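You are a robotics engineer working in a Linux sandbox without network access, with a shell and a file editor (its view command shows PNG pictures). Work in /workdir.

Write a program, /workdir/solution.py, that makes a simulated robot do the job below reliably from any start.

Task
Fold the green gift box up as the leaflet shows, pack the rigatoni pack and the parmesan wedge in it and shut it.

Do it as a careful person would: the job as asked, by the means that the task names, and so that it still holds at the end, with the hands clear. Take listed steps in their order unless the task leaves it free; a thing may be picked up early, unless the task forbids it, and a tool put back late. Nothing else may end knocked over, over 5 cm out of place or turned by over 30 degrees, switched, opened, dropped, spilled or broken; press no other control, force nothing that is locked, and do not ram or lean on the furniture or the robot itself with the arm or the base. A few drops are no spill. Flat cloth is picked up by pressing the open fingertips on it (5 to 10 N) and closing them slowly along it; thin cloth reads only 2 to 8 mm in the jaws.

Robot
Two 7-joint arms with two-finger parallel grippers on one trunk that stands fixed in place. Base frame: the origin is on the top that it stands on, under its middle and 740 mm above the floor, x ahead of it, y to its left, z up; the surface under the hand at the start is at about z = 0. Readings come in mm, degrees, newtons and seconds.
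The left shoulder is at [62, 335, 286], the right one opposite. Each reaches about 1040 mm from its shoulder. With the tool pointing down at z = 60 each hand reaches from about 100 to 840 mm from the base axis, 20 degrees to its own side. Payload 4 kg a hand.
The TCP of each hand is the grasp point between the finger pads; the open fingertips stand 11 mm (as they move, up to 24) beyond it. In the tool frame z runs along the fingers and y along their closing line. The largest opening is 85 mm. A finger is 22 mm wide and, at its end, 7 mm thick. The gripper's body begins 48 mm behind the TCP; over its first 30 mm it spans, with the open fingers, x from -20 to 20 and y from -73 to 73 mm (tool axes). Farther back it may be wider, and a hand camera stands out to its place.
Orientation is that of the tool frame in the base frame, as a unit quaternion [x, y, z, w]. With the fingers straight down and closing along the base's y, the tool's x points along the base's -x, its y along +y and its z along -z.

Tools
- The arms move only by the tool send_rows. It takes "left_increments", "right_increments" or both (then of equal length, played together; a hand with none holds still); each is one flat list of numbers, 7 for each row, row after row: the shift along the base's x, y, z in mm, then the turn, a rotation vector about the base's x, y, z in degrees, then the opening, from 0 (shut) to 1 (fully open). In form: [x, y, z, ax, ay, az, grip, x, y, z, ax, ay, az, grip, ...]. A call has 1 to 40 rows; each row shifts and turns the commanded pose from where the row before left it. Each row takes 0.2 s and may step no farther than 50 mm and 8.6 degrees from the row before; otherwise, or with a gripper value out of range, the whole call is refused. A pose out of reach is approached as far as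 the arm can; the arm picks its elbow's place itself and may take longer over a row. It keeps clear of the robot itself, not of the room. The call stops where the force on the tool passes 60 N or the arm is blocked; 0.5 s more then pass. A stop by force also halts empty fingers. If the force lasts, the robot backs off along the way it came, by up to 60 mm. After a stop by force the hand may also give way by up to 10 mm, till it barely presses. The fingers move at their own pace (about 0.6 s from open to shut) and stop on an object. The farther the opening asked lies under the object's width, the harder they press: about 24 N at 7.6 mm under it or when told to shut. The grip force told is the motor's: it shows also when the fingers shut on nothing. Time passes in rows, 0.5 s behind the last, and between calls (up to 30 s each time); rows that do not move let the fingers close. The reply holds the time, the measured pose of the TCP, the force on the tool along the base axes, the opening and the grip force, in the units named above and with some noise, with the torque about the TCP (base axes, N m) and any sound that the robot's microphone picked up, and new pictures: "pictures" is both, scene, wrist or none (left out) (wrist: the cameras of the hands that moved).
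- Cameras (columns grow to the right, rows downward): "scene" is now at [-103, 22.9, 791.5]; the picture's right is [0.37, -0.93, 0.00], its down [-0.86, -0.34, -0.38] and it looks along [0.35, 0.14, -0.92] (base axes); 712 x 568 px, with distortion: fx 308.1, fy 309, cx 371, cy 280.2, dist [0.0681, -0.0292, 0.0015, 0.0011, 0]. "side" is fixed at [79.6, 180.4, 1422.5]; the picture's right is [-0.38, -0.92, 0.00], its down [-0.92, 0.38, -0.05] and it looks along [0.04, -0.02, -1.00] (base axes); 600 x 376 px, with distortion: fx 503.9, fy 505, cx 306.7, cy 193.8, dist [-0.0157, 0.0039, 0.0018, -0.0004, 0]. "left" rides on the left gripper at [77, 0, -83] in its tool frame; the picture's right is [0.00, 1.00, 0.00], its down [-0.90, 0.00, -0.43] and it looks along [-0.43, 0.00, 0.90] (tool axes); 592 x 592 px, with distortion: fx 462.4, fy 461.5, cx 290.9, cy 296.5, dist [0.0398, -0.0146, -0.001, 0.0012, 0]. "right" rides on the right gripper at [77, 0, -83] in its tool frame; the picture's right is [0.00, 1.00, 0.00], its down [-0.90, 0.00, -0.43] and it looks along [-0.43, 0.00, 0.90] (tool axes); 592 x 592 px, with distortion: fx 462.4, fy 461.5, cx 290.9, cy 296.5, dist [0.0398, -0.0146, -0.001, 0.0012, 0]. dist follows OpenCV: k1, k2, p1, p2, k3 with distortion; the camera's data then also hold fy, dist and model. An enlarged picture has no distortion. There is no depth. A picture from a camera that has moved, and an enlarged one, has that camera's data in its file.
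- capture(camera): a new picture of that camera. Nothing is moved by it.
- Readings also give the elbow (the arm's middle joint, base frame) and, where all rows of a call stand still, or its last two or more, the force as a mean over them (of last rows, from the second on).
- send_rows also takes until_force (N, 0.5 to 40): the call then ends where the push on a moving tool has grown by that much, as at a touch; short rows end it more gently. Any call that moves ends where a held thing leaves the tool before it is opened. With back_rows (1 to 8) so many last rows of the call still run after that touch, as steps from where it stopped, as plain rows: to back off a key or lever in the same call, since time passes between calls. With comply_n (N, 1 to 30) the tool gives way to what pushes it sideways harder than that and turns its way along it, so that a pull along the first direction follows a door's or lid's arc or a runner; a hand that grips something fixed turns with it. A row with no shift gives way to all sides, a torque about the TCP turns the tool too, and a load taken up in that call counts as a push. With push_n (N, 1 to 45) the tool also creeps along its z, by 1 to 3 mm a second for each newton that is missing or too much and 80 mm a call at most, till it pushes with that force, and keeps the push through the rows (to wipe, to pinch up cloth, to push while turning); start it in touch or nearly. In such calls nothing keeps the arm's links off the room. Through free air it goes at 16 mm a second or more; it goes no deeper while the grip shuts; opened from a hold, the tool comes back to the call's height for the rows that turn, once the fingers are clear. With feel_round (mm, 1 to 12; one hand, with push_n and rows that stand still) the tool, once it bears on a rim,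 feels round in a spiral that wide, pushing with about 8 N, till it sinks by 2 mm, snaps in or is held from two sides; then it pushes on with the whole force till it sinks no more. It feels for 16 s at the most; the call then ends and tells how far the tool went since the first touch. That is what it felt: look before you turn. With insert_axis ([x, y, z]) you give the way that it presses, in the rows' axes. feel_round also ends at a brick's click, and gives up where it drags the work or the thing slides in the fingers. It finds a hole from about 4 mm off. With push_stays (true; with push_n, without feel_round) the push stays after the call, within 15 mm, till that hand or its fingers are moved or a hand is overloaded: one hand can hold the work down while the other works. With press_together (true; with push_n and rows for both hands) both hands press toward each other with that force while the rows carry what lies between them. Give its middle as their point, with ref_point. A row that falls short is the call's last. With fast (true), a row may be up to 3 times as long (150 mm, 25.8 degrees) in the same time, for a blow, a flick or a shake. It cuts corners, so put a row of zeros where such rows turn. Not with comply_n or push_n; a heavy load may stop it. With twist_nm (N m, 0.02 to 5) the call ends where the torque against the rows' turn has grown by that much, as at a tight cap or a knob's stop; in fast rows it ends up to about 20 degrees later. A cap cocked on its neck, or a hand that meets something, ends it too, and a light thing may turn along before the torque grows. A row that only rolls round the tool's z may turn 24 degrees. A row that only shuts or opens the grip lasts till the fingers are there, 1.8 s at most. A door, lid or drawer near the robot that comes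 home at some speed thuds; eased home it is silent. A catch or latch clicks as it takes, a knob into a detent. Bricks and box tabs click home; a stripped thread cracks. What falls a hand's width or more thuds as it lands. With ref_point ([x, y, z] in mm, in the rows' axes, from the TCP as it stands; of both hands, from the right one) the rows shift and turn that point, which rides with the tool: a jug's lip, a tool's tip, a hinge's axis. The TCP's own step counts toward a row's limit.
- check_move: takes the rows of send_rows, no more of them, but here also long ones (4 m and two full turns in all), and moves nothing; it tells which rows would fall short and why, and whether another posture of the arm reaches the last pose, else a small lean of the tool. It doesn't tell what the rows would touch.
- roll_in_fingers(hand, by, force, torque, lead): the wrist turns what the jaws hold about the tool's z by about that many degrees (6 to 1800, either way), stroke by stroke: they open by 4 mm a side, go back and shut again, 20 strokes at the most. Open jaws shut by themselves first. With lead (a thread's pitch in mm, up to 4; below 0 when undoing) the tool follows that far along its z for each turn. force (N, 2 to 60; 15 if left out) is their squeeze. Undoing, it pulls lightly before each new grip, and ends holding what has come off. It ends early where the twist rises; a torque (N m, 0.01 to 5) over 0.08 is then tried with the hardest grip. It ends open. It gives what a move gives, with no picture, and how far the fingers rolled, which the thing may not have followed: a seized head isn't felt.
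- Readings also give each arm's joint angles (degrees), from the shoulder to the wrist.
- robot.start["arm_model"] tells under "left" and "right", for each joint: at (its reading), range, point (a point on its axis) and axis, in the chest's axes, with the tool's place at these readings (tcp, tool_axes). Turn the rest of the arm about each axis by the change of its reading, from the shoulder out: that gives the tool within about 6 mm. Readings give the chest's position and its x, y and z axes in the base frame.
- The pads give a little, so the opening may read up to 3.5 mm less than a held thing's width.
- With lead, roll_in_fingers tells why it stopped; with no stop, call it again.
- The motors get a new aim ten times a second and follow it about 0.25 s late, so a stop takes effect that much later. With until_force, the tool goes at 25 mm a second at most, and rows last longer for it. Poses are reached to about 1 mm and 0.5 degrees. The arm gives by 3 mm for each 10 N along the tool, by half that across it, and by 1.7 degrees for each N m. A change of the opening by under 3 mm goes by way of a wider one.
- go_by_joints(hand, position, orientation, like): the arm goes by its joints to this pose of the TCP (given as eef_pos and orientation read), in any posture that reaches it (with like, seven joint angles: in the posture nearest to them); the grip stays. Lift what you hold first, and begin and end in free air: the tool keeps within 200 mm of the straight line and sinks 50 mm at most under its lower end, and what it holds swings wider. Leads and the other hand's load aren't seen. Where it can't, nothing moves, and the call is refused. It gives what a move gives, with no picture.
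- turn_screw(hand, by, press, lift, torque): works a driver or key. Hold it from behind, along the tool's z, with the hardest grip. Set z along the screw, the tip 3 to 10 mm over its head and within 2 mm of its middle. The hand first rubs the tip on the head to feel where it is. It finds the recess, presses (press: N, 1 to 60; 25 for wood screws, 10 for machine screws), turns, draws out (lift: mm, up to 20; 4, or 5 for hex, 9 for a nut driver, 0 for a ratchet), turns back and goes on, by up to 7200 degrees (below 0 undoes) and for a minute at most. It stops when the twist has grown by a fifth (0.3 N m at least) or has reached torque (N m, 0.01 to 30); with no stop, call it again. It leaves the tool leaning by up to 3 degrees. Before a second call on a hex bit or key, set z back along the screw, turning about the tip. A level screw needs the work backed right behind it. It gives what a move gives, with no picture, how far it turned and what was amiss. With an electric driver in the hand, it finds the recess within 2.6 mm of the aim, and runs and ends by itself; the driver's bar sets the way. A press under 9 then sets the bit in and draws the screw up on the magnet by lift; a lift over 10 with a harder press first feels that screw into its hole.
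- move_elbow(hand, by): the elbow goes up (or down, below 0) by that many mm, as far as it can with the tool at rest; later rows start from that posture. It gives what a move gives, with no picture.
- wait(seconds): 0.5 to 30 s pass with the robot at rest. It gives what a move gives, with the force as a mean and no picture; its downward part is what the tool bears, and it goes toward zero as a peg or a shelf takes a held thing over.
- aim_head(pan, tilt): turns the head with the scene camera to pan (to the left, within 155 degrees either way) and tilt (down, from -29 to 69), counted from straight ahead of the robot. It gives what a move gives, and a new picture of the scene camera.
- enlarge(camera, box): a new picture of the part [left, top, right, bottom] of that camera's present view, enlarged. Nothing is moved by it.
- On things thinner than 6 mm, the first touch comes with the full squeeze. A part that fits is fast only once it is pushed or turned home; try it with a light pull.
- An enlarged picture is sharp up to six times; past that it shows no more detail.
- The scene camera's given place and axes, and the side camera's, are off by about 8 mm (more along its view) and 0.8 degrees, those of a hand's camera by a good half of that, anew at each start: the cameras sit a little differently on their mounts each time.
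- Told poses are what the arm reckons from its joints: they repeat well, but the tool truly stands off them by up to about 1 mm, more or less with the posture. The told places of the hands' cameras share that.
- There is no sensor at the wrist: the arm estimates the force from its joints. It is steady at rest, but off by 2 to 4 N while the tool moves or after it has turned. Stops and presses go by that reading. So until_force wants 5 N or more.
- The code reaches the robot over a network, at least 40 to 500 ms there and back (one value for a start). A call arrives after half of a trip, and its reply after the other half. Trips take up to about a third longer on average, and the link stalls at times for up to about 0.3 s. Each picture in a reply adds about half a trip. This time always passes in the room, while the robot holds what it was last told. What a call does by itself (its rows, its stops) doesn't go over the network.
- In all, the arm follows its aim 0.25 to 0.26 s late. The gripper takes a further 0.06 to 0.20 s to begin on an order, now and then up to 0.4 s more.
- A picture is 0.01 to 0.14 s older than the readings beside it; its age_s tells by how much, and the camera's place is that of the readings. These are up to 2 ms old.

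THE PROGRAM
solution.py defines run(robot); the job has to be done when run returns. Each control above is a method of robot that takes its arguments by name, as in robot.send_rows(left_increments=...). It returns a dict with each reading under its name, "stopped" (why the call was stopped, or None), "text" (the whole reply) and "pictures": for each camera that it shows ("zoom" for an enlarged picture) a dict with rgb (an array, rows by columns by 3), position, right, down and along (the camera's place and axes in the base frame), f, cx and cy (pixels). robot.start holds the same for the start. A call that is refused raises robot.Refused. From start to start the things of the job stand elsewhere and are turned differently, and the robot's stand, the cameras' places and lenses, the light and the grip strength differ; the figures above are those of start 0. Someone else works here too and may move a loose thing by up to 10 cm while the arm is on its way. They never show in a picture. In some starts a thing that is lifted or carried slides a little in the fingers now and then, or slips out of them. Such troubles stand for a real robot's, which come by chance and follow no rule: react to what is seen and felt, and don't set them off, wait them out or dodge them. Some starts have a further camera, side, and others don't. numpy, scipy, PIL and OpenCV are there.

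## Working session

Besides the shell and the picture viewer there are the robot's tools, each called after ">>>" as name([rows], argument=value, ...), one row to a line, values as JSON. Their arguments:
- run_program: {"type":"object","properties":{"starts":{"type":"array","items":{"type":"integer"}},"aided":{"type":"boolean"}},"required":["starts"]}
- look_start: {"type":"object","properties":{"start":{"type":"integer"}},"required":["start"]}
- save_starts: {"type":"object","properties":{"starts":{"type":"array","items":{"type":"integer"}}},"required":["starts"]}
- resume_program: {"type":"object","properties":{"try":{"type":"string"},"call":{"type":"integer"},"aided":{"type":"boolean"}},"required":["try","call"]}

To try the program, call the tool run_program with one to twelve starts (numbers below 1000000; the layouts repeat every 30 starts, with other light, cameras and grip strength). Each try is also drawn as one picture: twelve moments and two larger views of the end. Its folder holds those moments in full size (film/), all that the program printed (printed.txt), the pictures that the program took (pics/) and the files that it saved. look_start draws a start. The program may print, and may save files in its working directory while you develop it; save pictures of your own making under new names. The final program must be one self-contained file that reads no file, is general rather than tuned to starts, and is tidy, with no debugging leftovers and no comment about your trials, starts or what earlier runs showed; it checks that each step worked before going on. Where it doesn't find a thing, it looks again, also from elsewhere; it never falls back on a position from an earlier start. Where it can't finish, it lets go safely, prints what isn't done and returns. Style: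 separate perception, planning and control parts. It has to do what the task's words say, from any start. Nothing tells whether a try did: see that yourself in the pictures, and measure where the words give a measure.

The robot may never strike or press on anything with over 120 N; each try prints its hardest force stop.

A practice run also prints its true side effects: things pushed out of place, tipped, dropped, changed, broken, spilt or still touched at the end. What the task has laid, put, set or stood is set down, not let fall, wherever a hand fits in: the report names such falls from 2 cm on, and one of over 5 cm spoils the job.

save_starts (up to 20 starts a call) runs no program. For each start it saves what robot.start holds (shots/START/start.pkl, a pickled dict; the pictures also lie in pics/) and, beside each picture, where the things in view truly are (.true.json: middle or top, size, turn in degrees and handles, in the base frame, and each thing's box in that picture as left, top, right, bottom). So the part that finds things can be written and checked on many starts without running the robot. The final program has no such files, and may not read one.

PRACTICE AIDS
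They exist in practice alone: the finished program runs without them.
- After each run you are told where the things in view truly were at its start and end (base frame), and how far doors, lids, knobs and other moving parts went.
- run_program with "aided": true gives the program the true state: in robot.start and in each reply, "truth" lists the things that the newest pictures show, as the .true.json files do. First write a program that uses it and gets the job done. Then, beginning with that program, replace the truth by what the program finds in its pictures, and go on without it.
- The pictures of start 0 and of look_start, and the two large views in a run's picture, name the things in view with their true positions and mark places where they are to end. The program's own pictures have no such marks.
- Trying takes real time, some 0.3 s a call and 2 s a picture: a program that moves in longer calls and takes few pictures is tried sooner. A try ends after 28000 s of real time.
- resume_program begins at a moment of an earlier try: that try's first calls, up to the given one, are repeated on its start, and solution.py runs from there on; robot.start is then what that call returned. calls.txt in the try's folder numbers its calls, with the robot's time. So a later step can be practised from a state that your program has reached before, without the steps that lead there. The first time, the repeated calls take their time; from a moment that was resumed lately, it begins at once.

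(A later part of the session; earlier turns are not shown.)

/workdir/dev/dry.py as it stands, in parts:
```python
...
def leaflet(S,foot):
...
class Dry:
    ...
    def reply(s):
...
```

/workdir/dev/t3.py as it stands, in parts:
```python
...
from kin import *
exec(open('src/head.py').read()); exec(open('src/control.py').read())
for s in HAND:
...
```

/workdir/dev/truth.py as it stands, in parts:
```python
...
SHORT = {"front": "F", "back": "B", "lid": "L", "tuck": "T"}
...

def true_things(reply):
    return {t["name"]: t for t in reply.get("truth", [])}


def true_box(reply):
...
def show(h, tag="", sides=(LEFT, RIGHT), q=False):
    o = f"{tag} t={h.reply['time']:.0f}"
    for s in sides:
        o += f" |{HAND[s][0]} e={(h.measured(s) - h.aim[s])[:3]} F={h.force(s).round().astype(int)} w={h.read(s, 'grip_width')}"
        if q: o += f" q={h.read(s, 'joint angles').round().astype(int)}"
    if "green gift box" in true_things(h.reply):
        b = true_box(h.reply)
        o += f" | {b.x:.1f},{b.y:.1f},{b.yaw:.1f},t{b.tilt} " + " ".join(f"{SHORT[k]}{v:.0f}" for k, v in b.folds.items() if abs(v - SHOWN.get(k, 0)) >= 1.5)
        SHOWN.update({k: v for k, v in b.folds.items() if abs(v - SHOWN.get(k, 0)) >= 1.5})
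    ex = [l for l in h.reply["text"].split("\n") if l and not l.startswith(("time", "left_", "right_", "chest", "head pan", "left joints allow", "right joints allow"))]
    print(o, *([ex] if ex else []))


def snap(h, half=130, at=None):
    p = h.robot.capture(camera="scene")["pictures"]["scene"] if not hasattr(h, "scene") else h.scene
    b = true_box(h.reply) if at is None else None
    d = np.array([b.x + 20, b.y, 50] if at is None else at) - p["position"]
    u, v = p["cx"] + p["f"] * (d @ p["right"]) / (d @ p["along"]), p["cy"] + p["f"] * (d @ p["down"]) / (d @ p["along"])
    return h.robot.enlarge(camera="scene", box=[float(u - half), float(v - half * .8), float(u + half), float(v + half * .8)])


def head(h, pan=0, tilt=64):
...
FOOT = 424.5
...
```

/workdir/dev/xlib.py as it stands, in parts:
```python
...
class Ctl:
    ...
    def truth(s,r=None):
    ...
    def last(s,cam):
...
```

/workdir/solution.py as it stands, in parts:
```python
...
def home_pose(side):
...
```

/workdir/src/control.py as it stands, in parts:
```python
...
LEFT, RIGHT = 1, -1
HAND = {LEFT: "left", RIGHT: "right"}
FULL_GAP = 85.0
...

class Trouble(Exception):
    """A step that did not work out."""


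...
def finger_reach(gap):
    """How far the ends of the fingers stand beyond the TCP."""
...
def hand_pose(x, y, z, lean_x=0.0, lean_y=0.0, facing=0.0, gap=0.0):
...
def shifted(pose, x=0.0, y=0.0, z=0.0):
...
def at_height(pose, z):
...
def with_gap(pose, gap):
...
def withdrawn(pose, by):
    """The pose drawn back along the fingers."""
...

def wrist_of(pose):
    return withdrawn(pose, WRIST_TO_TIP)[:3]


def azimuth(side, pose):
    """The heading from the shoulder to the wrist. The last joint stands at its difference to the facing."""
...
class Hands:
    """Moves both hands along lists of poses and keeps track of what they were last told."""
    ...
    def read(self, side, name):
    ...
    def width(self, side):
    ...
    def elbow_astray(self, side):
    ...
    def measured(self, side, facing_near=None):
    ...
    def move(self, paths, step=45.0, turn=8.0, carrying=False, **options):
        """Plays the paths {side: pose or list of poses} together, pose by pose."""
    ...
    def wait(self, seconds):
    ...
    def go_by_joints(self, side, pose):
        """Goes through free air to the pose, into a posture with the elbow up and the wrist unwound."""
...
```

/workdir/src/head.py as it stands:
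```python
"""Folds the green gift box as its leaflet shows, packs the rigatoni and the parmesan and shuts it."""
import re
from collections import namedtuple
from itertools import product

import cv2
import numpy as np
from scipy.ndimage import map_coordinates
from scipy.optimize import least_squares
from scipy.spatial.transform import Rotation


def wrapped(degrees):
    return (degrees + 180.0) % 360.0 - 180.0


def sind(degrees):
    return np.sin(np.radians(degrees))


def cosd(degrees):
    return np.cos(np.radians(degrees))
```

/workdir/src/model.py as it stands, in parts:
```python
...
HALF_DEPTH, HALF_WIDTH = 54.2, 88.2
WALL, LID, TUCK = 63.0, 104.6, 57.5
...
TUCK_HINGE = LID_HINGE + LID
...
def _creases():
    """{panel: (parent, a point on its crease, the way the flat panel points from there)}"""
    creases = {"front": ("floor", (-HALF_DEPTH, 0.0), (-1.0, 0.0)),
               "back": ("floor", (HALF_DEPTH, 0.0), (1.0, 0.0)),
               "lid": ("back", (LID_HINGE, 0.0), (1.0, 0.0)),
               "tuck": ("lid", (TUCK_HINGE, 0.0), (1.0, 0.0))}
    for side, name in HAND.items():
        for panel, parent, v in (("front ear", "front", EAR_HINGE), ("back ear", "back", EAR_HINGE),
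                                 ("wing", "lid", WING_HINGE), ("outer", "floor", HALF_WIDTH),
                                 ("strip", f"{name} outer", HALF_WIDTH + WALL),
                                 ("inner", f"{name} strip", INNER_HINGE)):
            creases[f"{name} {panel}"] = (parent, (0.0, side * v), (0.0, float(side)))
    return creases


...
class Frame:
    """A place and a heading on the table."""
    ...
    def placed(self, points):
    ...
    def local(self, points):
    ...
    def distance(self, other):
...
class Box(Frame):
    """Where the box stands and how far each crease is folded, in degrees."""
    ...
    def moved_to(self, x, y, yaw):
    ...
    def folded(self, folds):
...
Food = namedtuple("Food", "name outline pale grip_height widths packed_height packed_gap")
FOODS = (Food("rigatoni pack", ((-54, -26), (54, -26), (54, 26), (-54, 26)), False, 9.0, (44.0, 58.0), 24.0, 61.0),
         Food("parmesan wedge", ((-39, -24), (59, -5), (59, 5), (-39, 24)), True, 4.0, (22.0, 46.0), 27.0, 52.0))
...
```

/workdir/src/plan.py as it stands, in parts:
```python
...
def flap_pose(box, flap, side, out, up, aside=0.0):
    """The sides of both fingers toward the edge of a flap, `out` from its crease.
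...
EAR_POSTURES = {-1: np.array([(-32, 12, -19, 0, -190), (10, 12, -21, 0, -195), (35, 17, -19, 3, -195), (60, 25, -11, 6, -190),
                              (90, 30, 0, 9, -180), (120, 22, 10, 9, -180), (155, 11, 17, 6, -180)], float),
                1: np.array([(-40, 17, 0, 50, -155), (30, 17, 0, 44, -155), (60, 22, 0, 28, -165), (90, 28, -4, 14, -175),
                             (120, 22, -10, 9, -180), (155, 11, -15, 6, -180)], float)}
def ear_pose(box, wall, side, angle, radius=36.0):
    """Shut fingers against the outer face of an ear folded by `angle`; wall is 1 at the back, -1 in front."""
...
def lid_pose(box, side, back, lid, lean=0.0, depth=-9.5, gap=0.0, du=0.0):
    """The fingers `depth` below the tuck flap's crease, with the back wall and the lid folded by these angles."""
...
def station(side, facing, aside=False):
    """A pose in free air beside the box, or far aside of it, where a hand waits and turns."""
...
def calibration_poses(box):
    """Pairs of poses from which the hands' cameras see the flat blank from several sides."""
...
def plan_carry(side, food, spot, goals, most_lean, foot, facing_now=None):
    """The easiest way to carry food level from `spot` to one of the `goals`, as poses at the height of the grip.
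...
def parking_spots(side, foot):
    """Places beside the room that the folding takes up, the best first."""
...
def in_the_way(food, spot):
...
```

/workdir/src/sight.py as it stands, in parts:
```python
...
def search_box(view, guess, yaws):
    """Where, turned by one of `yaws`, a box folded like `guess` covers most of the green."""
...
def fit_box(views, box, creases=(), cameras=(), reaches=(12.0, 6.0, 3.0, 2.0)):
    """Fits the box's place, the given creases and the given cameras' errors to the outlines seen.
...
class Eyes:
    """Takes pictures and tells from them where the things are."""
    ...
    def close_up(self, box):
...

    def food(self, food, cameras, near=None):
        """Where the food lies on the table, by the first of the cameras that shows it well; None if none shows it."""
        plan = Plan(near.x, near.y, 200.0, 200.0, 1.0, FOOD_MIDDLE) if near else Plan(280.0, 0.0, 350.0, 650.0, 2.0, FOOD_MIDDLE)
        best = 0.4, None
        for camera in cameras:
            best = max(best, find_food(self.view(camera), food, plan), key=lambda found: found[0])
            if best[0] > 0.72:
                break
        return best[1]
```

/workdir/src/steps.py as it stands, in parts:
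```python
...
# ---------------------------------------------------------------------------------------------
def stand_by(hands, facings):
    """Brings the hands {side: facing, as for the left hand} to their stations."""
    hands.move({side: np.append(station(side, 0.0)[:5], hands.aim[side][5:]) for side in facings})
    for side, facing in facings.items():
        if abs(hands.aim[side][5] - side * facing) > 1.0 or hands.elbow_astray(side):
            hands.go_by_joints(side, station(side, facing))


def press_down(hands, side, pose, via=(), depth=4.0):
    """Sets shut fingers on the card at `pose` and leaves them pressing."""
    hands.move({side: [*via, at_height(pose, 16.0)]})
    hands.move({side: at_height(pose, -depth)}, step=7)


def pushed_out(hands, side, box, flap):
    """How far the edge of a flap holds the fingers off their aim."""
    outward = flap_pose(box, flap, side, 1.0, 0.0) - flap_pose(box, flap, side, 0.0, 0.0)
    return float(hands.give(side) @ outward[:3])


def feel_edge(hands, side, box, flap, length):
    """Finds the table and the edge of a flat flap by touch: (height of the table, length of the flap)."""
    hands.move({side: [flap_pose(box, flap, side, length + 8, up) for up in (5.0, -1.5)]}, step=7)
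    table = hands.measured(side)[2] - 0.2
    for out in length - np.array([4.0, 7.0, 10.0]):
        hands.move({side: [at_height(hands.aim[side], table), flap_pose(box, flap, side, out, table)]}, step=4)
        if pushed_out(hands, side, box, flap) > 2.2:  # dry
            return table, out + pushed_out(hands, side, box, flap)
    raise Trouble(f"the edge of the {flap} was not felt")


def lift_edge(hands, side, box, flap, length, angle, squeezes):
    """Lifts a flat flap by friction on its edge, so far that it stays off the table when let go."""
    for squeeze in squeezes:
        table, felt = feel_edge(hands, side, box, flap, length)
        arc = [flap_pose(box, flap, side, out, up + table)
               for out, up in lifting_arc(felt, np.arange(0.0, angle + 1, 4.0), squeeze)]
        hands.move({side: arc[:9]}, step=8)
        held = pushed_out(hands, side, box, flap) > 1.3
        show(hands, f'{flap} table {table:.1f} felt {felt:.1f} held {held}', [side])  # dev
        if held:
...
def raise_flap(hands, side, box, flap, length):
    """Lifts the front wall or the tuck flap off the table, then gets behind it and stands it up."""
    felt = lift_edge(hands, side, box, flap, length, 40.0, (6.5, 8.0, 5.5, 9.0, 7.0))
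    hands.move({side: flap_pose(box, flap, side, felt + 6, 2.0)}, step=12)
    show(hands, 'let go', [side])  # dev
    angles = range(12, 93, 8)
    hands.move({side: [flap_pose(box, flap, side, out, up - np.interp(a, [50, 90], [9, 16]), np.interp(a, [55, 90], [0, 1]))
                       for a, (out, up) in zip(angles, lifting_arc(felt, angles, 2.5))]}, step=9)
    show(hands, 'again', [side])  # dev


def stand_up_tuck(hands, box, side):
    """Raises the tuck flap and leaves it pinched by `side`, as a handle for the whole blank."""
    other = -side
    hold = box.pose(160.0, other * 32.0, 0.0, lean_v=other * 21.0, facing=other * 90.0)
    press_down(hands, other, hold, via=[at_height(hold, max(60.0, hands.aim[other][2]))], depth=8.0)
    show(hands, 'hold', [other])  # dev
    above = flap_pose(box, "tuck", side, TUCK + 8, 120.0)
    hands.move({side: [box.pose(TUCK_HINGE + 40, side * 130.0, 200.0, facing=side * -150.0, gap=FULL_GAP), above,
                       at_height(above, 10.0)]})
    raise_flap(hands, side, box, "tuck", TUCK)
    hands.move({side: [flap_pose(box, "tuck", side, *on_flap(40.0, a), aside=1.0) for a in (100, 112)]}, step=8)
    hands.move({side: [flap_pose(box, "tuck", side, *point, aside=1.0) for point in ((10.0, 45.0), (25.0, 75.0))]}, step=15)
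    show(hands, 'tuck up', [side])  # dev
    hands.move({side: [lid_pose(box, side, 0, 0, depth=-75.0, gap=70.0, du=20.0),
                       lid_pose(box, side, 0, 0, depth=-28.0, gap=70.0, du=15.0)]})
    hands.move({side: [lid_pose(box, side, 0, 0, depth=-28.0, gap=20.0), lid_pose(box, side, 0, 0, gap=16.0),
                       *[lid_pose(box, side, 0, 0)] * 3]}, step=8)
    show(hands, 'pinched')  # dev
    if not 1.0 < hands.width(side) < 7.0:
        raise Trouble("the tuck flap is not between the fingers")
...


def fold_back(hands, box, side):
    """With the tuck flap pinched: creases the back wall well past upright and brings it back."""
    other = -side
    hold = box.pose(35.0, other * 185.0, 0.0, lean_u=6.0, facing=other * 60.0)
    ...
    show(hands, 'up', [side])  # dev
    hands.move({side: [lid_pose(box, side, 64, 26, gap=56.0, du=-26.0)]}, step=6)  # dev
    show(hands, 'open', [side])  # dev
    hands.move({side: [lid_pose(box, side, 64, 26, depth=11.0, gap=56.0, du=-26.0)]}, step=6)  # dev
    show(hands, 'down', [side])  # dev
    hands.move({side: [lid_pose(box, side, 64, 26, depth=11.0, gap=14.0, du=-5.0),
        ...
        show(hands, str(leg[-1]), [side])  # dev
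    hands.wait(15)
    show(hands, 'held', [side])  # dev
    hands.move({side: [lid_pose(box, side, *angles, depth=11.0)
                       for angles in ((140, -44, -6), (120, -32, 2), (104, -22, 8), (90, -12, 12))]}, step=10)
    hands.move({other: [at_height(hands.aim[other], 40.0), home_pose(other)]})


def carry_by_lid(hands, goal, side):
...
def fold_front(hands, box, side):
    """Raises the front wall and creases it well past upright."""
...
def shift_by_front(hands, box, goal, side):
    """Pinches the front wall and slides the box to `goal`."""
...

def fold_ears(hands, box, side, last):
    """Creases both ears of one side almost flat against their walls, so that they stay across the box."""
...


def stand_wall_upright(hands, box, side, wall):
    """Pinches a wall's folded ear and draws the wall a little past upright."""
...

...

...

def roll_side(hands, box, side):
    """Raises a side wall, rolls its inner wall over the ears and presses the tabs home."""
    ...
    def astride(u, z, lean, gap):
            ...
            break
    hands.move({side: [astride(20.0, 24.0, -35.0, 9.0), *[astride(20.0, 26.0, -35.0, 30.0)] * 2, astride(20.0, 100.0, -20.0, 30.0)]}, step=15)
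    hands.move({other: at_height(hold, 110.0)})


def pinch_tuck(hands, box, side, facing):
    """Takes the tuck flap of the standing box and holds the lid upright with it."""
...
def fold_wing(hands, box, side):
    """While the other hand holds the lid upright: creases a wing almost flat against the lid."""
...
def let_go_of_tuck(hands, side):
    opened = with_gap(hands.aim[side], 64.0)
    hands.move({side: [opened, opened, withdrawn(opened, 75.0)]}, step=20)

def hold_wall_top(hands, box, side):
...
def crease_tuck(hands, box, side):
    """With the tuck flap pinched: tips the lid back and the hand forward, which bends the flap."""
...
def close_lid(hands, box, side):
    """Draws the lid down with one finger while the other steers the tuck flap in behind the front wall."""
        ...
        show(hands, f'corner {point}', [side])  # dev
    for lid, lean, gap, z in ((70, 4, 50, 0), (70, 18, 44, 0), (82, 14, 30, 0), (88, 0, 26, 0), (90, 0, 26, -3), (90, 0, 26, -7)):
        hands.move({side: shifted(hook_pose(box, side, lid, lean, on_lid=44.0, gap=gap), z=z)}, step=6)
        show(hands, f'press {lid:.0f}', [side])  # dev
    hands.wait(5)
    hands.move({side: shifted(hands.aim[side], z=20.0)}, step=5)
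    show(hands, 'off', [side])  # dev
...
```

```bash
cd /workdir; python - <<'E'
s=open('src/model.py').read()
s=s.replace("False, 9.0, (44.0, 58.0), 24.0, 61.0)","False, 7.0, (44.0, 58.0), 23.0, 60.0)")
open('src/model.py','w').write(s)
s=open('src/control.py').read()
s=s.replace('''def wrist_of(pose):''','''def opened(pose, gap):
    """The pose with another opening and the wrist where it was."""
    return withdrawn(with_gap(pose, gap), finger_reach(pose[6]) - finger_reach(gap))


def wrist_of(pose):''')
s=s.replace('''class Trouble(Exception):
    """A step that did not work out."""
''','''class Trouble(Exception):
    """A step that did not work out."""
''')
open('src/control.py','w').write(s)

s=open('src/steps.py').read()
s=s.replace('''def stand_by(hands, facings):
    """Brings the hands {side: facing, as for the left hand} to their stations."""
    hands.move({side: np.append(station(side, 0.0)[:5], hands.aim[side][5:]) for side in facings})
    for side, facing in facings.items():
        if abs(hands.aim[side][5] - side * facing) > 1.0 or hands.elbow_astray(side):
            hands.go_by_joints(side, station(side, facing))
''','''def stand_by(hands, facings):
    """Brings the hands {side: facing as for the left hand, or None to keep it} to their stations."""
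    hands.move({side: np.append(station(side, 0.0)[:5], hands.aim[side][5:]) for side in facings})
    for side, facing in facings.items():
        if facing is not None and (abs(hands.aim[side][5] - side * facing) > 1.0 or hands.elbow_astray(side)):
            hands.go_by_joints(side, station(side, facing))


def stand_aside(hands, sides=(LEFT, RIGHT)):
    """Takes the hands out of the middle, with their cameras on the sides of the table."""
    for side in sides:
        if abs(hands.aim[side][5]) > 45.0 or hands.elbow_astray(side):
            stand_by(hands, {side: 0.0})
    hands.move({side: station(side, 0.0, aside=True) for side in sides})


def let_go(hands):
    """Opens what the fingers pinch and draws both hands up out of the work."""
    for side in HAND:
        pose = hands.measured(side)
        if pose[2] < 200.0:
            pose = opened(pose, min(FULL_GAP, pose[6] + 14.0))
            hands.move({side: [pose, pose, withdrawn(pose, 70.0), at_height(withdrawn(pose, 70.0), max(215.0, pose[2] + 70.0))]}, step=20)
    stand_by(hands, {LEFT: None, RIGHT: None})


def come_over(hands, side, pose):
    """Brings a hand to a pose above the table; for a large turn it goes by its station."""
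    if abs(pose[5] - hands.aim[side][5]) > 50.0:
        stand_by(hands, {side: side * (pose[5] - azimuth(side, pose) + azimuth(side, station(side, 0.0)))})
    hands.move({side: [at_height(pose, max(pose[2], min(hands.aim[side][2], 170.0))), pose]})


def grip_food(hands, side, food, pose):
    hands.move({side: with_gap(pose, FULL_GAP)}, until_force=12.0)
    hands.move({side: [with_gap(pose, 0.0)] * 4})
    show(hands, f'grip {food.name}', [side], q=True)  # dev
    if not food.widths[0] < hands.width(side) < food.widths[1]:
        raise Trouble(f"the {food.name} is not between the fingers")


def set_down(hands, side, pose, gap):
    hands.move({side: [shifted(pose, z=12.0), pose]}, step=8, carrying=True)
    hands.move({side: [opened(pose, gap)] * 3})
    hands.move({side: withdrawn(opened(pose, gap), 110.0)}, step=25)


def carry_food(hands, side, food, path):
    """Grips the food at the first pose of the path and carries it close over the table to the last."""
    grip_food(hands, side, food, path[0])
    hands.move({side: shifted(path[0], z=16.0)}, step=8, carrying=True)
    hands.move({side: [shifted(pose, z=16.0) for pose in path[1:]]}, step=25, turn=6, carrying=True)
    show(hands, 'carried', [side], q=True)  # dev


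def lower_into_box(hands, side, food, box):
    """Lifts the food that is held beside the box over its wall and sets it down inside."""
    beside = shifted(hands.aim[side], z=-16.0)
    inside = np.concatenate([box.placed([1.0, 0.0]), [beside[2] + food.packed_height - food.grip_height], beside[3:]])
    try:
        hands.move({side: [shifted(beside, z=80.0), at_height(inside, beside[2] + 80.0)]}, step=25, carrying=True)
        hands.move({side: shifted(inside, z=12.0)}, until_force=8.0, carrying=True)
    except Trouble:
        if hands.width(side) > food.widths[0]:
            hands.move({side: [at_height(hands.aim[side], beside[2] + 80.0), shifted(beside, z=80.0)]}, step=25)
            set_down(hands, side, beside, FULL_GAP)
        raise
    show(hands, 'in', [side], q=True)  # dev
    set_down(hands, side, inside, food.packed_gap)


def drag_blank(hands, box, goal):
    """Presses two fingers of the farther hand on the flat lid and slides the blank toward `goal`."""
    side = RIGHT if box.placed([165.0, 0.0])[1] > 0.0 else LEFT
    start, end = (frame.pose(165.0, side * 25.0, -2.5, gap=FULL_GAP) for frame in (box, goal))
    end = start + 1.15 * (end - start)
    hands.move({side: [at_height(start, 120.0), at_height(start, 10.0)]})
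    hands.move({side: start}, step=5)
    hands.move({side: end}, step=3, turn=0.7)
    show(hands, f'dragged {start[[0, 1, 5]]} {end[[0, 1, 5]]}', [side], q=True)  # dev
    hands.move({side: at_height(end, 120.0)})
''')
s=s.replace('''def pushed_out(''','''def hold_down(hands, side, pose, depth):
    press_down(hands, side, pose, via=[at_height(pose, 100.0)], depth=depth)
    show(hands, 'hold', [side], q=True)  # dev


def pushed_out(''')
s=s.replace('''    felt = lift_edge(hands, side, box, flap, length, 40.0, (6.5, 8.0, 5.5, 9.0, 7.0))
''','''    felt = length - 1.0
    if box.folds[flap] < 9.0:
        felt = lift_edge(hands, side, box, flap, length, 40.0, (6.5, 8.0, 5.5, 9.0, 7.0))
''')
s=s.replace('''    hold = box.pose(160.0, other * 32.0, 0.0, lean_v=other * 21.0, facing=other * 90.0)
    press_down(hands, other, hold, via=[at_height(hold, max(60.0, hands.aim[other][2]))], depth=8.0)
    show(hands, 'hold', [other])  # dev
''','''    stand_by(hands, {side: -150.0, other: 90.0})
    hold_down(hands, other, box.pose(160.0, other * 32.0, 0.0, lean_v=other * 21.0, facing=other * 90.0), 8.0)
''')
s=s.replace('''    other = -side
    hold = box.pose(35.0, other * 185.0, 0.0, lean_u=6.0, facing=other * 60.0)
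''','''    other = -side
    hold = box.pose(35.0, other * 185.0, 0.0, lean_u=6.0, facing=other * 60.0)
''')
s=s.replace('''    hands.move({side: [lid_pose(box, side, 64, 26, gap=56.0, du=-26.0)]}, step=6)  # dev
    show(hands, 'open', [side])  # dev
    hands.move({side: [lid_pose(box, side, 64, 26, depth=11.0, gap=56.0, du=-26.0)]}, step=6)  # dev
''','''    hands.move({side: lid_pose(box, side, 64, 26, gap=56.0, du=-26.0)}, step=6)
    show(hands, 'open', [side])  # dev
    hands.move({side: lid_pose(box, side, 64, 26, depth=11.0, gap=56.0, du=-26.0)}, step=6)
''')
s=s.replace("[at_height(hands.aim[other], 40.0), home_pose(other)]","[at_height(hands.aim[other], 40.0), station(other, 90.0)]")
s=s.replace('''    other = -side
    above = flap_pose(box, "front", side, WALL + 8, 200.0)
''','''    other = -side
    stand_by(hands, {side: -120.0, other: -150.0})
    above = flap_pose(box, "front", side, WALL + 8, 200.0)
''')
a=s.index("def fold_ears("); b=s.index("def stand_wall_upright(")
s=s[:a]+'''def fold_ear(hands, box, side, wall):
    """Creases an ear almost flat against its wall, so that it stays across the box."""
    start = ear_pose(box, wall, side, EAR_POSTURES[wall][0, 0])
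    outside = shifted(start, y=side * 30.0 * (wall > 0))
    hands.move({side: [at_height(outside, 90.0), outside, start]})
    hands.move({side: [ear_pose(box, wall, side, a) for a in (-16, 0, 16, 32, 48, 64, 80, 96, 112, 128, 140, 152)]}, step=12)
    show(hands, 'ear 152', [side])  # dev
    hands.wait(8)
    hands.move({side: [ear_pose(box, wall, side, a) for a in (125, 100, 80, 62)]}, step=15)
    hands.move({side: withdrawn(hands.aim[side], 85.0)})
    show(hands, 'ear free', [side])  # dev


'''+s[b:]
s=s.replace('''    other = -side
    stand_by(hands, {side: -90.0, other: 90.0})
    hold = box.pose(-2.0, other * 42.0, 0.0, lean_v=other * 10.0, facing=other * 90.0, gap=10.0)
    press_down(hands, other, hold, via=[at_height(hold, 100.0)], depth=9.0)
    show(hands, 'hold', [other], q=True)  # dev
    length''','''    length''')
s=s.replace('''astride(20.0, 100.0, -20.0, 30.0)]}, step=15)
    hands.move({other: at_height(hold, 110.0)})
''','''astride(20.0, 100.0, -20.0, 30.0)]}, step=15)
    return hands.clicks - clicks
''')
s=s.replace('''    opened = with_gap(hands.aim[side], 64.0)
    hands.move({side: [opened, opened, withdrawn(opened, 75.0)]}, step=20)''','''    pose = with_gap(hands.aim[side], 64.0)
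    hands.move({side: [pose, pose, withdrawn(pose, 75.0)]}, step=20)''')
s=s.replace('''    hands.wait(5)
    hands.move({side: shifted(hands.aim[side], z=20.0)}, step=5)''','''    hands.wait(15)
    hands.move({side: shifted(hands.aim[side], z=20.0)}, step=5)''').replace("(90, 0, 26, -7)","(90, 0, 26, -6)")
open('src/steps.py','w').write(s+"\n\n")
E
cat > src/job.py <<'E'
# ---------------------------------------------------------------------------------------------
# The job: stages, each of which looks, acts and checks
# ---------------------------------------------------------------------------------------------
def both(panel, angle):
    return {f"{name} {panel}": angle for name in HAND.values()}


class Job:
    def __init__(self, robot):
        self.hands, self.eyes = Hands(robot), Eyes(robot)
        self.box = self.view = self.foot = None
        self.worker = LEFT

    def stages(self):
        """(what it does, the method, its arguments), in the leaflet's order."""
        yield "find the blank", self.survey
        for side, food in zip((LEFT, RIGHT), FOODS):
            yield f"put the {food.name} aside", self.park, side, food
        yield "lay the blank straight", self.place_blank
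        yield "fold the back wall", self.back_wall
        yield "fold the front wall", self.front_wall
        for side in (-self.worker, self.worker):
            yield f"fold the {HAND[side]} ears", self.ears, side
        for side in (self.worker, -self.worker):
            yield f"roll the {HAND[side]} wall", self.side_wall, side
        for side, food in zip((LEFT, RIGHT), FOODS):
            yield f"pack the {food.name}", self.pack, side, food
        for side in (RIGHT, LEFT):
            yield f"fold the {HAND[side]} wing", self.wing, side
        yield "shut the lid", self.shut

    def look(self, expected=None, creases=()):
        self.box, self.view = self.eyes.box(self.box.folded(expected or {}), creases)

    def step_back_and_look(self, expected=None, creases=()):
        stand_by(self.hands, {LEFT: None, RIGHT: None})
        self.look(expected, creases)

    def survey(self):
        stand_aside(self.hands)
        view = self.eyes.view("scene")
        self.box, self.view = self.eyes.box(search_box(view, Box(200.0, 0.0, 0.0), np.arange(-180.0, 180.0, 4.0)))
        self.foot = self.eyes.leaflet_foot(self.box)

    def find(self, food):
        """Looks for food on the table with the head, then with the hands' cameras from several places."""
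        stand_aside(self.hands)
        spot = self.eyes.food(food, ("scene", "left", "right"))
        for x, y, facing in ((260.0, 300.0, -60.0), (360.0, 180.0, 0.0), (300.0, 220.0, -120.0)):
            if spot:
                break
            self.hands.move({side: hand_pose(x, side * y, 250.0, facing=side * facing, gap=FULL_GAP) for side in HAND})
            spot = self.eyes.food(food, ("left", "right", "scene"))
            stand_aside(self.hands)
        if not spot:
            raise Trouble(f"the {food.name} is not to be seen")
        return spot

    def fetch(self, side, food, spot, goals, most_lean):
        """Closes in on the food, looking again on the way, and carries it to one of the goals. Returns the last pose."""
        backs, facing = [130.0, 45.0], None
        for _ in range(7):
            path = plan_carry(side, food, spot, goals, most_lean, self.foot, facing)
            if path is None:
                break
            if abs(path[0][5] - self.hands.aim[side][5]) > 20.0:
                backs = [130.0, 45.0]
            if not backs:
                carry_food(self.hands, side, food, path)
                return path[-1]
            come_over(self.hands, side, withdrawn(with_gap(path[0], FULL_GAP), backs.pop(0)))
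            seen, facing = self.eyes.food(food, [HAND[side]], near=spot), path[0][5]
            if not seen:
                break
            if seen.distance(spot) > 25.0:
                backs = [130.0, 45.0]
            spot = seen
        raise Trouble(f"the {food.name} could not be closed in on")

    def beside_box(self, side, box):
        return [Frame(*box.placed([1.0, side * 185.0]), box.yaw + 90.0)]

    def packable(self, side, food, spot):
        goals = self.beside_box(side, Frame(self.station_x(85.0), 0.0, 0.0))
        return plan_carry(side, food, spot, goals, 20.0, self.foot) is not None

    def park(self, side, food):
        for _ in range(4):
            spot = self.find(food)
            if not in_the_way(food, spot) and self.packable(side, food, spot):
                return
            pose = self.fetch(side, food, spot, parking_spots(side, self.foot), 40.0)
            set_down(self.hands, side, pose, FULL_GAP)
        raise Trouble(f"the {food.name} is still in the way")

    def station_x(self, room):
        """Where the box stands for a step that needs so much room between its middle and the leaflet."""
        return min(300.0, self.foot - room)

    def place_blank(self):
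        goal = Frame(min(self.foot, 430.0) - 55.0 - TUCK_HINGE - TUCK, 0.0, 0.0)
        for _ in range(6):
            stand_aside(self.hands)
            self.look()
            off = self.box.placed([TUCK_HINGE, 0.0]) - goal.placed([TUCK_HINGE, 0.0])
            if abs(off[0]) < 14.0 and abs(off[1]) < 30.0 and abs(self.box.yaw) < 8.0:
                break
            drag_blank(self.hands, self.box, goal)
        else:
            raise Trouble("the blank does not follow the fingers")
        views = []
        for poses in calibration_poses(self.box):
            self.hands.move(poses)
            views += [self.eyes.view(name) for name in HAND.values()]
        stand_aside(self.hands)
        self.box = self.eyes.calibrate(self.box, views)
        self.foot = self.eyes.leaflet_foot(self.box)

    def back_wall(self):
        side = self.worker
        stand_up_tuck(self.hands, self.box, side)
        self.box = self.box.moved_to(min(self.foot, 430.0) - 255.0, side * 85.0, 0.0)
        self.hands.move({side: lid_pose(self.box, side, 0, 1)}, step=10)
        self.look({"tuck": 90.0})
        fold_back(self.hands, self.box, side)
        self.box = self.box.moved_to(self.station_x(85.0), side * 55.0, 0.0)
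        carry_by_lid(self.hands, self.box, side)
        self.step_back_and_look({"back": 84.0, "lid": -21.0, "tuck": 4.0} | both("back ear", -19.0), ("back", "lid", "tuck"))

    def front_wall(self):
        fold_front(self.hands, self.box, self.worker)
        self.step_back_and_look({"front": 87.0} | both("front ear", -13.0), ("front", "back", "lid"))

    def bring(self, x, y):
        """Slides the box by its front wall to this place, square to the robot."""
        for _ in range(3):
            if abs(self.box.x - x) < 8.0 and abs(self.box.y - y) < 12.0 and abs(self.box.yaw) < 3.5:
                return
            goal = self.box.moved_to(x, y, 0.0)
            shift_by_front(self.hands, self.box, goal, LEFT if y > self.box.y else RIGHT)
            self.box = goal
            self.step_back_and_look(creases=("front", "back", "lid"))
        raise Trouble("the box does not follow the fingers")

    def ears(self, side):
        hands = self.hands
        self.bring(self.station_x(100.0), -side * 55.0)
        stand_by(hands, {side: -180.0, -side: -180.0})
        hold_down(hands, -side, self.box.pose(0.0, -side * HALF_WIDTH, 0.0, facing=side * 180.0, gap=FULL_GAP), 9.0)
        self.look()
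        for wall in (-1, 1):
            fold_ear(hands, self.box, side, wall)
        if side == self.worker:
            for wall in (-1, 1):
                stand_wall_upright(hands, self.box, side, wall)
        hands.move({-side: at_height(hands.aim[-side], 100.0)})
        self.step_back_and_look({f"{HAND[side]} {ear}": 87.0 for ear in ("front ear", "back ear")}, ("front", "back", "lid"))

    def side_wall(self, side):
        hands, name = self.hands, HAND[side]
        self.bring(self.station_x(70.0), -side * 60.0)
        stand_by(hands, {side: -90.0, -side: 90.0})
        hold_down(hands, -side, self.box.pose(-2.0, -side * 42.0, 0.0, lean_v=-side * 10.0, facing=-side * 90.0, gap=10.0), 9.0)
        self.look()
        clicks = roll_side(hands, self.box, side)
        hands.move({-side: at_height(hands.aim[-side], 110.0)})
        if not clicks:
            raise Trouble("the tabs did not click home")
        self.step_back_and_look({f"{name} outer": 90.0, f"{name} strip": 86.0, f"{name} inner": 94.0}, ("front", "back", "lid"))

    def pack(self, side, food):
        self.bring(self.station_x(85.0), 0.0)
        spot = self.find(food)
        self.fetch(side, food, spot, self.beside_box(side, self.box), 20.0)
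        self.look()
        lower_into_box(self.hands, side, food, self.box)
        self.step_back_and_look(creases=("lid",))

    def wing(self, side):
        stand_by(self.hands, {-side: 90.0, side: -180.0})
        pinch_tuck(self.hands, self.box, -side, 90.0)
        self.look({"lid": 90.0 - self.box.folds["back"]})
        fold_wing(self.hands, self.box, side)
        let_go_of_tuck(self.hands, -side)
        self.step_back_and_look({f"{HAND[side]} wing": 97.0, "lid": -18.0}, ("lid", "tuck"))

    def shut(self):
        hands, side = self.hands, RIGHT
        self.bring(self.station_x(85.0), 0.0)
        stand_by(hands, {side: -90.0, -side: 90.0})
        hold_wall_top(hands, self.box, -side)
        self.look(creases=("lid",))
        pinch_tuck(hands, self.box, side, -90.0)
        crease_tuck(hands, self.box, side)
        stand_by(hands, {side: None})
        self.look({"lid": -18.0, "tuck": 56.0}, ("lid", "tuck"))
        close_lid(hands, self.box, side)
        hands.move({-side: withdrawn(hands.aim[-side], 100.0)})
        self.step_back_and_look({"lid": 90.0, "tuck": 90.0})


E
python - <<'E'
s=open('/workdir/src/sight.py').read()
s=s.replace('''    def food(self, food, cameras''','''    def leaflet_foot(self, box):
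        foot = leaflet_foot(self.view("scene"), box)
        if foot is None:
            raise Trouble("the leaflet is not to be seen")
        return foot

    def food(self, food, cameras''')
open('/workdir/src/sight.py','w').write(s)
t=open('/workdir/dev/truth.py').read()
t=t.replace('''    print(o, *([ex] if ex else []))
''','''    log(o, *([ex] if ex else []))
''').replace('''def true_things(reply):''','''def log(*a):
    with open('log.txt', 'a') as f: print(*a, file=f)


def true_things(reply):''')
t=t[:t.index("def snap(")]+'''
import pickle, traceback
LOOKS = []


class Spy:
    """Passes calls on, counts them and keeps the last reply."""
    def __init__(s, robot): s.robot, s.start, s.Refused, s.n, s.last = robot, robot.start, robot.Refused, 0, robot.start
    def __getattr__(s, name):
        def call(**k):
            s.n += 1; s.last = getattr(s.robot, name)(**k); return s.last
        return call


def save_look(kind, pictures, **k):
    for c, p in pictures: p['jpg'] = cv2.imencode('.png', p['rgb'])[1]
    pickle.dump(dict(kind=kind, pictures=[(c, {a: b for a, b in p.items() if a != 'rgb'}) for c, p in pictures], **k), open(f'look{len(LOOKS):02d}.pkl', 'wb')); LOOKS.append(kind)


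class DevEyes(Eyes):
    cheat = True
    def box(s, guess, creases=(), turns=40.0):
        view = s.close_up(guess); r = s.robot.last
        if 'truth' not in r: return Eyes.box(s, guess, creases, turns)
        t = true_box(r); b, share = fit_box([view], guess, creases)
        log('  LOOK', len(LOOKS), 'call', s.robot.n, 'true %.1f %.1f %.1f' % (t.x, t.y, t.yaw), 'err %.1f %.1f %.1f share %.2f' % (b.x - t.x, b.y - t.y, b.yaw - t.yaw, share), *(f'{SHORT[c]} {b.folds[c]:.0f}/{t.folds[c]:.0f}' for c in creases))
        save_look('box', [('scene', dict(r['pictures']['zoom']))], guess=(guess.x, guess.y, guess.yaw, guess.folds), true=(t.x, t.y, t.yaw, t.folds), errors=dict(s.errors), creases=creases, truth=r['truth'])
        if s.cheat: return Box(t.x, t.y, t.yaw, t.folds), view
        return (b, view) if share > 0.45 else Eyes.box(s, guess, creases, turns)
    def calibrate(s, box, views):
        b = Eyes.calibrate(s, box, views)
        if 'truth' not in s.robot.last: return b
        t = true_box(s.robot.last); log('  CALIB err %.1f %.1f %.1f' % (b.x - t.x, b.y - t.y, b.yaw - t.yaw), *s.errors.values())
        return t if s.cheat else b
    def leaflet_foot(s, box):
        f = Eyes.leaflet_foot(s, box); t = true_things(s.robot.last).get('leaflet')
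        if t: log('  FOOT %.0f true %.0f y %.0f yaw %.0f' % (f, t['centre'][0] - 96.5, t['centre'][1], wrapped(t['yaw'] + 90)))
        return f
    def food(s, food, cameras, near=None):
        f = Eyes.food(s, food, cameras, near); t = true_things(s.robot.last).get(food.name)
        log('  FOOD', food.name, cameras, f and np.array([f.x, f.y, f.yaw]), t and f and (Frame(*t['centre'][:2], t['yaw']).local([f.x, f.y]), round(wrapped(2 * (f.yaw - t['yaw'])) / 2)))
        return f


def dev_run(robot, cheat=True, first=0, last=99, setup=None):
    global Eyes
    robot = Spy(robot); DevEyes.cheat = cheat
    job = Job.__new__(Job); job.hands, job.eyes = Hands(robot), DevEyes(robot); job.box = job.view = job.foot = None; job.worker = LEFT
    if setup: setup(job)
    for i, (name, method, *args) in enumerate(job.stages()):
        if not first <= i <= last: continue
        log('==', i, name, 'call', robot.n)
        try: method(*args)
        except Exception as e:
            log(traceback.format_exc()); print('FAILED', i, name, 'call', robot.n, repr(e)[:200]); return
    print('done', robot.n)
'''
open('/workdir/dev/truth.py','w').write(t)
E
cat > dev/mk.sh <<'E'
#!/bin/bash
cd /workdir; cat src/head.py src/control.py src/model.py src/sight.py src/plan.py src/steps.py src/job.py dev/truth.py - > solution.py; python3 -c "import ast;ast.parse(open('solution.py').read())"; python3 -m pyflakes solution.py 2>/dev/null
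E
dev/mk.sh <<'E'
def run(robot):
    dev_run(robot, last=3)
E
sed -i 's/G\[.home_pose.\](side)/G["station"](side,90.)/' dev/dry.py; python -c "exec(open('/workdir/solution.py').read())"; tail -3 src/head.py src/control.py
```

```text
tail: option used in invalid context -- 3
```

```bash
cd /workdir; dev/mk.sh <<'E'
def run(robot):
    dev_run(robot)
E
```

```text
(no output)
```

>>> run_program(starts=[8,22], aided=true)

```text
start 8: the program ran to its end; ended at 187 s after 92 calls; force stops 0; side effects: none; picture: runs/049_start8/film.png
truly, at the start (base frame, mm): green gift box middle [38.0, 162.0, 2.0], turned -101.0 degrees; rigatoni pack middle [193.0, 416.0, 10.0], turned 119.0 degrees; green gift box inside top [41.0, 162.0, 3.0], turned -101.0 degrees; parmesan wedge middle [143.0, -113.0, 9.0], turned -157.0 degrees; leaflet middle [466.0, 205.0, 133.0], turned -88.0 degrees; green gift box tuck flap middle [282.0, 113.0, 2.0], turned to -0.0 degrees (shut 90.0, open 0.0); green gift box lid middle [204.0, 129.0, 2.0], turned to -0.0 degrees (shut 90.0, open 0.0); green gift box right lid wing middle [184.0, 31.0, 2.0], turned to 0.0 degrees (shut 90.0, open 0.0); green gift box left lid wing middle [224.0, 227.0, 2.0], turned to 0.0 degrees (shut 90.0, open 0.0); green gift box back wall middle [122.0, 145.0, 2.0], turned to -0.0 degrees (shut 90.0, open 0.0); green gift box right back ear middle [98.0, 39.0, 2.0], turned to 0.0 degrees (shut 90.0, open 0.0); green gift box left back ear middle [142.0, 252.0, 2.0], turned to 0.0 degrees (shut 90.0, open 0.0)
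truly, at the end (base frame, mm): green gift box middle [49.0, 33.0, 2.0], turned -99.0 degrees; rigatoni pack middle [253.0, 359.0, 10.0], turned 144.0 degrees; green gift box inside top [53.0, 32.0, 3.0], turned -99.0 degrees; parmesan wedge middle [290.0, -368.0, 9.0], turned -144.0 degrees; green gift box lid middle [217.0, 5.0, 2.0], turned to 0.0 degrees (shut 90.0, open 0.0); green gift box right lid wing middle [201.0, -94.0, 2.0], turned to 0.2 degrees (shut 90.0, open 0.0); green gift box tuck flap middle [296.0, -8.0, 2.0], turned to 0.1 degrees (shut 90.0, open 0.0); green gift box back wall middle [134.0, 19.0, 2.0], turned to -0.0 degrees (shut 90.0, open 0.0); green gift box right back ear middle [115.0, -88.0, 2.0], turned to 0.1 degrees (shut 90.0, open 0.0); green gift box left lid wing middle [233.0, 104.0, 2.0], turned to 0.1 degrees (shut 90.0, open 0.0); green gift box left back ear middle [150.0, 126.0, 2.0], turned to 0.1 degrees (shut 90.0, open 0.0); green gift box right outer wall middle [30.0, -86.0, 2.0], turned to 0.0 degrees (shut 90.0, open 0.0); green gift box right wall top middle [24.0, -120.0, 2.0], turned to 0.0 degrees (shut 90.0, open 0.0); leaflet middle [466.0, 205.0, 133.0], turned -88.0 degrees; green gift box left outer wall middle [69.0, 151.0, 2.0], turned to 0.0 degrees (shut 90.0, open 0.0); green gift box right inner wall middle [19.0, -154.0, 2.0], turned to 0.0 degrees (shut 90.0, open 0.0)
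truly, parts that move: green gift box tuck flap turns from 90 (shut) to 0 (open) degrees: -0 at the start, -0 to 0.1 on the way, 0.1 at the end; green gift box lid turns from 90 (shut) to 0 (open) degrees: -0 at the start, -0 to -0 on the way, 0 at the end; green gift box right lid wing turns from 90 (shut) to 0 (open) degrees: 0 at the start, 0 to 0.2 on the way, 0.2 at the end; green gift box left lid wing turns from 90 (shut) to 0 (open) degrees: 0 at the start, 0 to 0.1 on the way, 0.1 at the end; green gift box back wall turns from 90 (shut) to 0 (open) degrees: -0 at the start, -0 to -0 on the way, -0 at the end; green gift box right back ear turns from 90 (shut) to 0 (open) degrees: 0 at the start, 0 to 0.1 on the way, 0.1 at the end; green gift box left back ear turns from 90 (shut) to 0 (open) degrees: 0 at the start, 0 to 0.1 on the way, 0.1 at the end; green gift box left outer wall turns from 90 (shut) to 0 (open) degrees: -0 at the start, -0 to -0 on the way, 0 at the end
FAILED 3 lay the blank straight call 92 Trouble('the blank does not follow the fingers')

start 22: the program ran to its end; ended at 151 s after 71 calls; force stops 0; side effects: none; picture: runs/049_start22/film.png
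truly, at the start (base frame, mm): green gift box middle [135.0, 137.0, 2.0], turned -108.0 degrees; rigatoni pack middle [195.0, 451.0, 10.0], turned -147.0 degrees; green gift box inside top [139.0, 136.0, 3.0], turned -108.0 degrees; parmesan wedge middle [144.0, -143.0, 9.0], turned 147.0 degrees; leaflet middle [533.0, 152.0, 133.0], turned -90.0 degrees; green gift box tuck flap middle [373.0, 62.0, 2.0], turned to -0.0 degrees (shut 90.0, open 0.0); green gift box lid middle [297.0, 86.0, 2.0], turned to -0.0 degrees (shut 90.0, open 0.0); green gift box left lid wing middle [327.0, 182.0, 2.0], turned to 0.0 degrees (shut 90.0, open 0.0); green gift box right lid wing middle [267.0, -9.0, 2.0], turned to 0.0 degrees (shut 90.0, open 0.0); green gift box back wall middle [217.0, 111.0, 2.0], turned to -0.0 degrees (shut 90.0, open 0.0); green gift box left back ear middle [248.0, 216.0, 2.0], turned to 0.0 degrees (shut 90.0, open 0.0); green gift box right back ear middle [182.0, 8.0, 2.0], turned to 0.0 degrees (shut 90.0, open 0.0); green gift box left inner wall middle [192.0, 318.0, 2.0], turned to 0.0 degrees (shut 90.0, open 0.0); green gift box left outer wall middle [171.0, 252.0, 2.0], turned to -0.0 degrees (shut 90.0, open 0.0); green gift box left wall top middle [182.0, 285.0, 2.0], turned to 0.0 degrees (shut 90.0, open 0.0)
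truly, at the end (base frame, mm): green gift box middle [91.0, 48.0, 2.0], turned -105.0 degrees; rigatoni pack middle [195.0, 451.0, 10.0], turned -147.0 degrees; green gift box inside top [95.0, 47.0, 3.0], turned -105.0 degrees; parmesan wedge middle [248.0, -348.0, 9.0], turned 179.0 degrees; green gift box lid middle [255.0, 6.0, 2.0], turned to -0.0 degrees (shut 90.0, open 0.0); green gift box right lid wing middle [230.0, -91.0, 2.0], turned to 0.2 degrees (shut 90.0, open 0.0); green gift box tuck flap middle [333.0, -15.0, 2.0], turned to 0.1 degrees (shut 90.0, open 0.0); green gift box back wall middle [174.0, 27.0, 2.0], turned to -0.0 degrees (shut 90.0, open 0.0); green gift box right back ear middle [145.0, -78.0, 2.0], turned to 0.1 degrees (shut 90.0, open 0.0); green gift box left lid wing middle [280.0, 103.0, 2.0], turned to 0.2 degrees (shut 90.0, open 0.0); green gift box left back ear middle [200.0, 132.0, 2.0], turned to 0.2 degrees (shut 90.0, open 0.0); green gift box right outer wall middle [61.0, -68.0, 2.0], turned to -0.0 degrees (shut 90.0, open 0.0); green gift box right wall top middle [52.0, -102.0, 2.0], turned to 0.1 degrees (shut 90.0, open 0.0); green gift box left outer wall middle [121.0, 164.0, 2.0], turned to 0.0 degrees (shut 90.0, open 0.0); green gift box right inner wall middle [43.0, -135.0, 2.0], turned to 0.0 degrees (shut 90.0, open 0.0); green gift box left wall top middle [130.0, 198.0, 2.0], turned to 0.0 degrees (shut 90.0, open 0.0)
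truly, parts that move: green gift box tuck flap turns from 90 (shut) to 0 (open) degrees: -0 at the start, -0 to 0.1 on the way, 0.1 at the end; green gift box lid turns from 90 (shut) to 0 (open) degrees: -0 at the start, -0 to 0.1 on the way, -0 at the end; green gift box left lid wing turns from 90 (shut) to 0 (open) degrees: 0 at the start, 0 to 0.2 on the way, 0.2 at the end; green gift box right lid wing turns from 90 (shut) to 0 (open) degrees: 0 at the start, 0 to 0.2 on the way, 0.2 at the end; green gift box back wall turns from 90 (shut) to 0 (open) degrees: -0 at the start, -0 to -0 on the way, -0 at the end; green gift box left back ear turns from 90 (shut) to 0 (open) degrees: 0 at the start, 0 to 0.2 on the way, 0.2 at the end; green gift box right back ear turns from 90 (shut) to 0 (open) degrees: 0 at the start, 0 to 0.1 on the way, 0.1 at the end; green gift box left inner wall turns from 90 (shut) to 0 (open) degrees: 0 at the start, 0 to 0 on the way, 0 at the end
FAILED 3 lay the blank straight call 71 Trouble('the blank does not follow the fingers')
```

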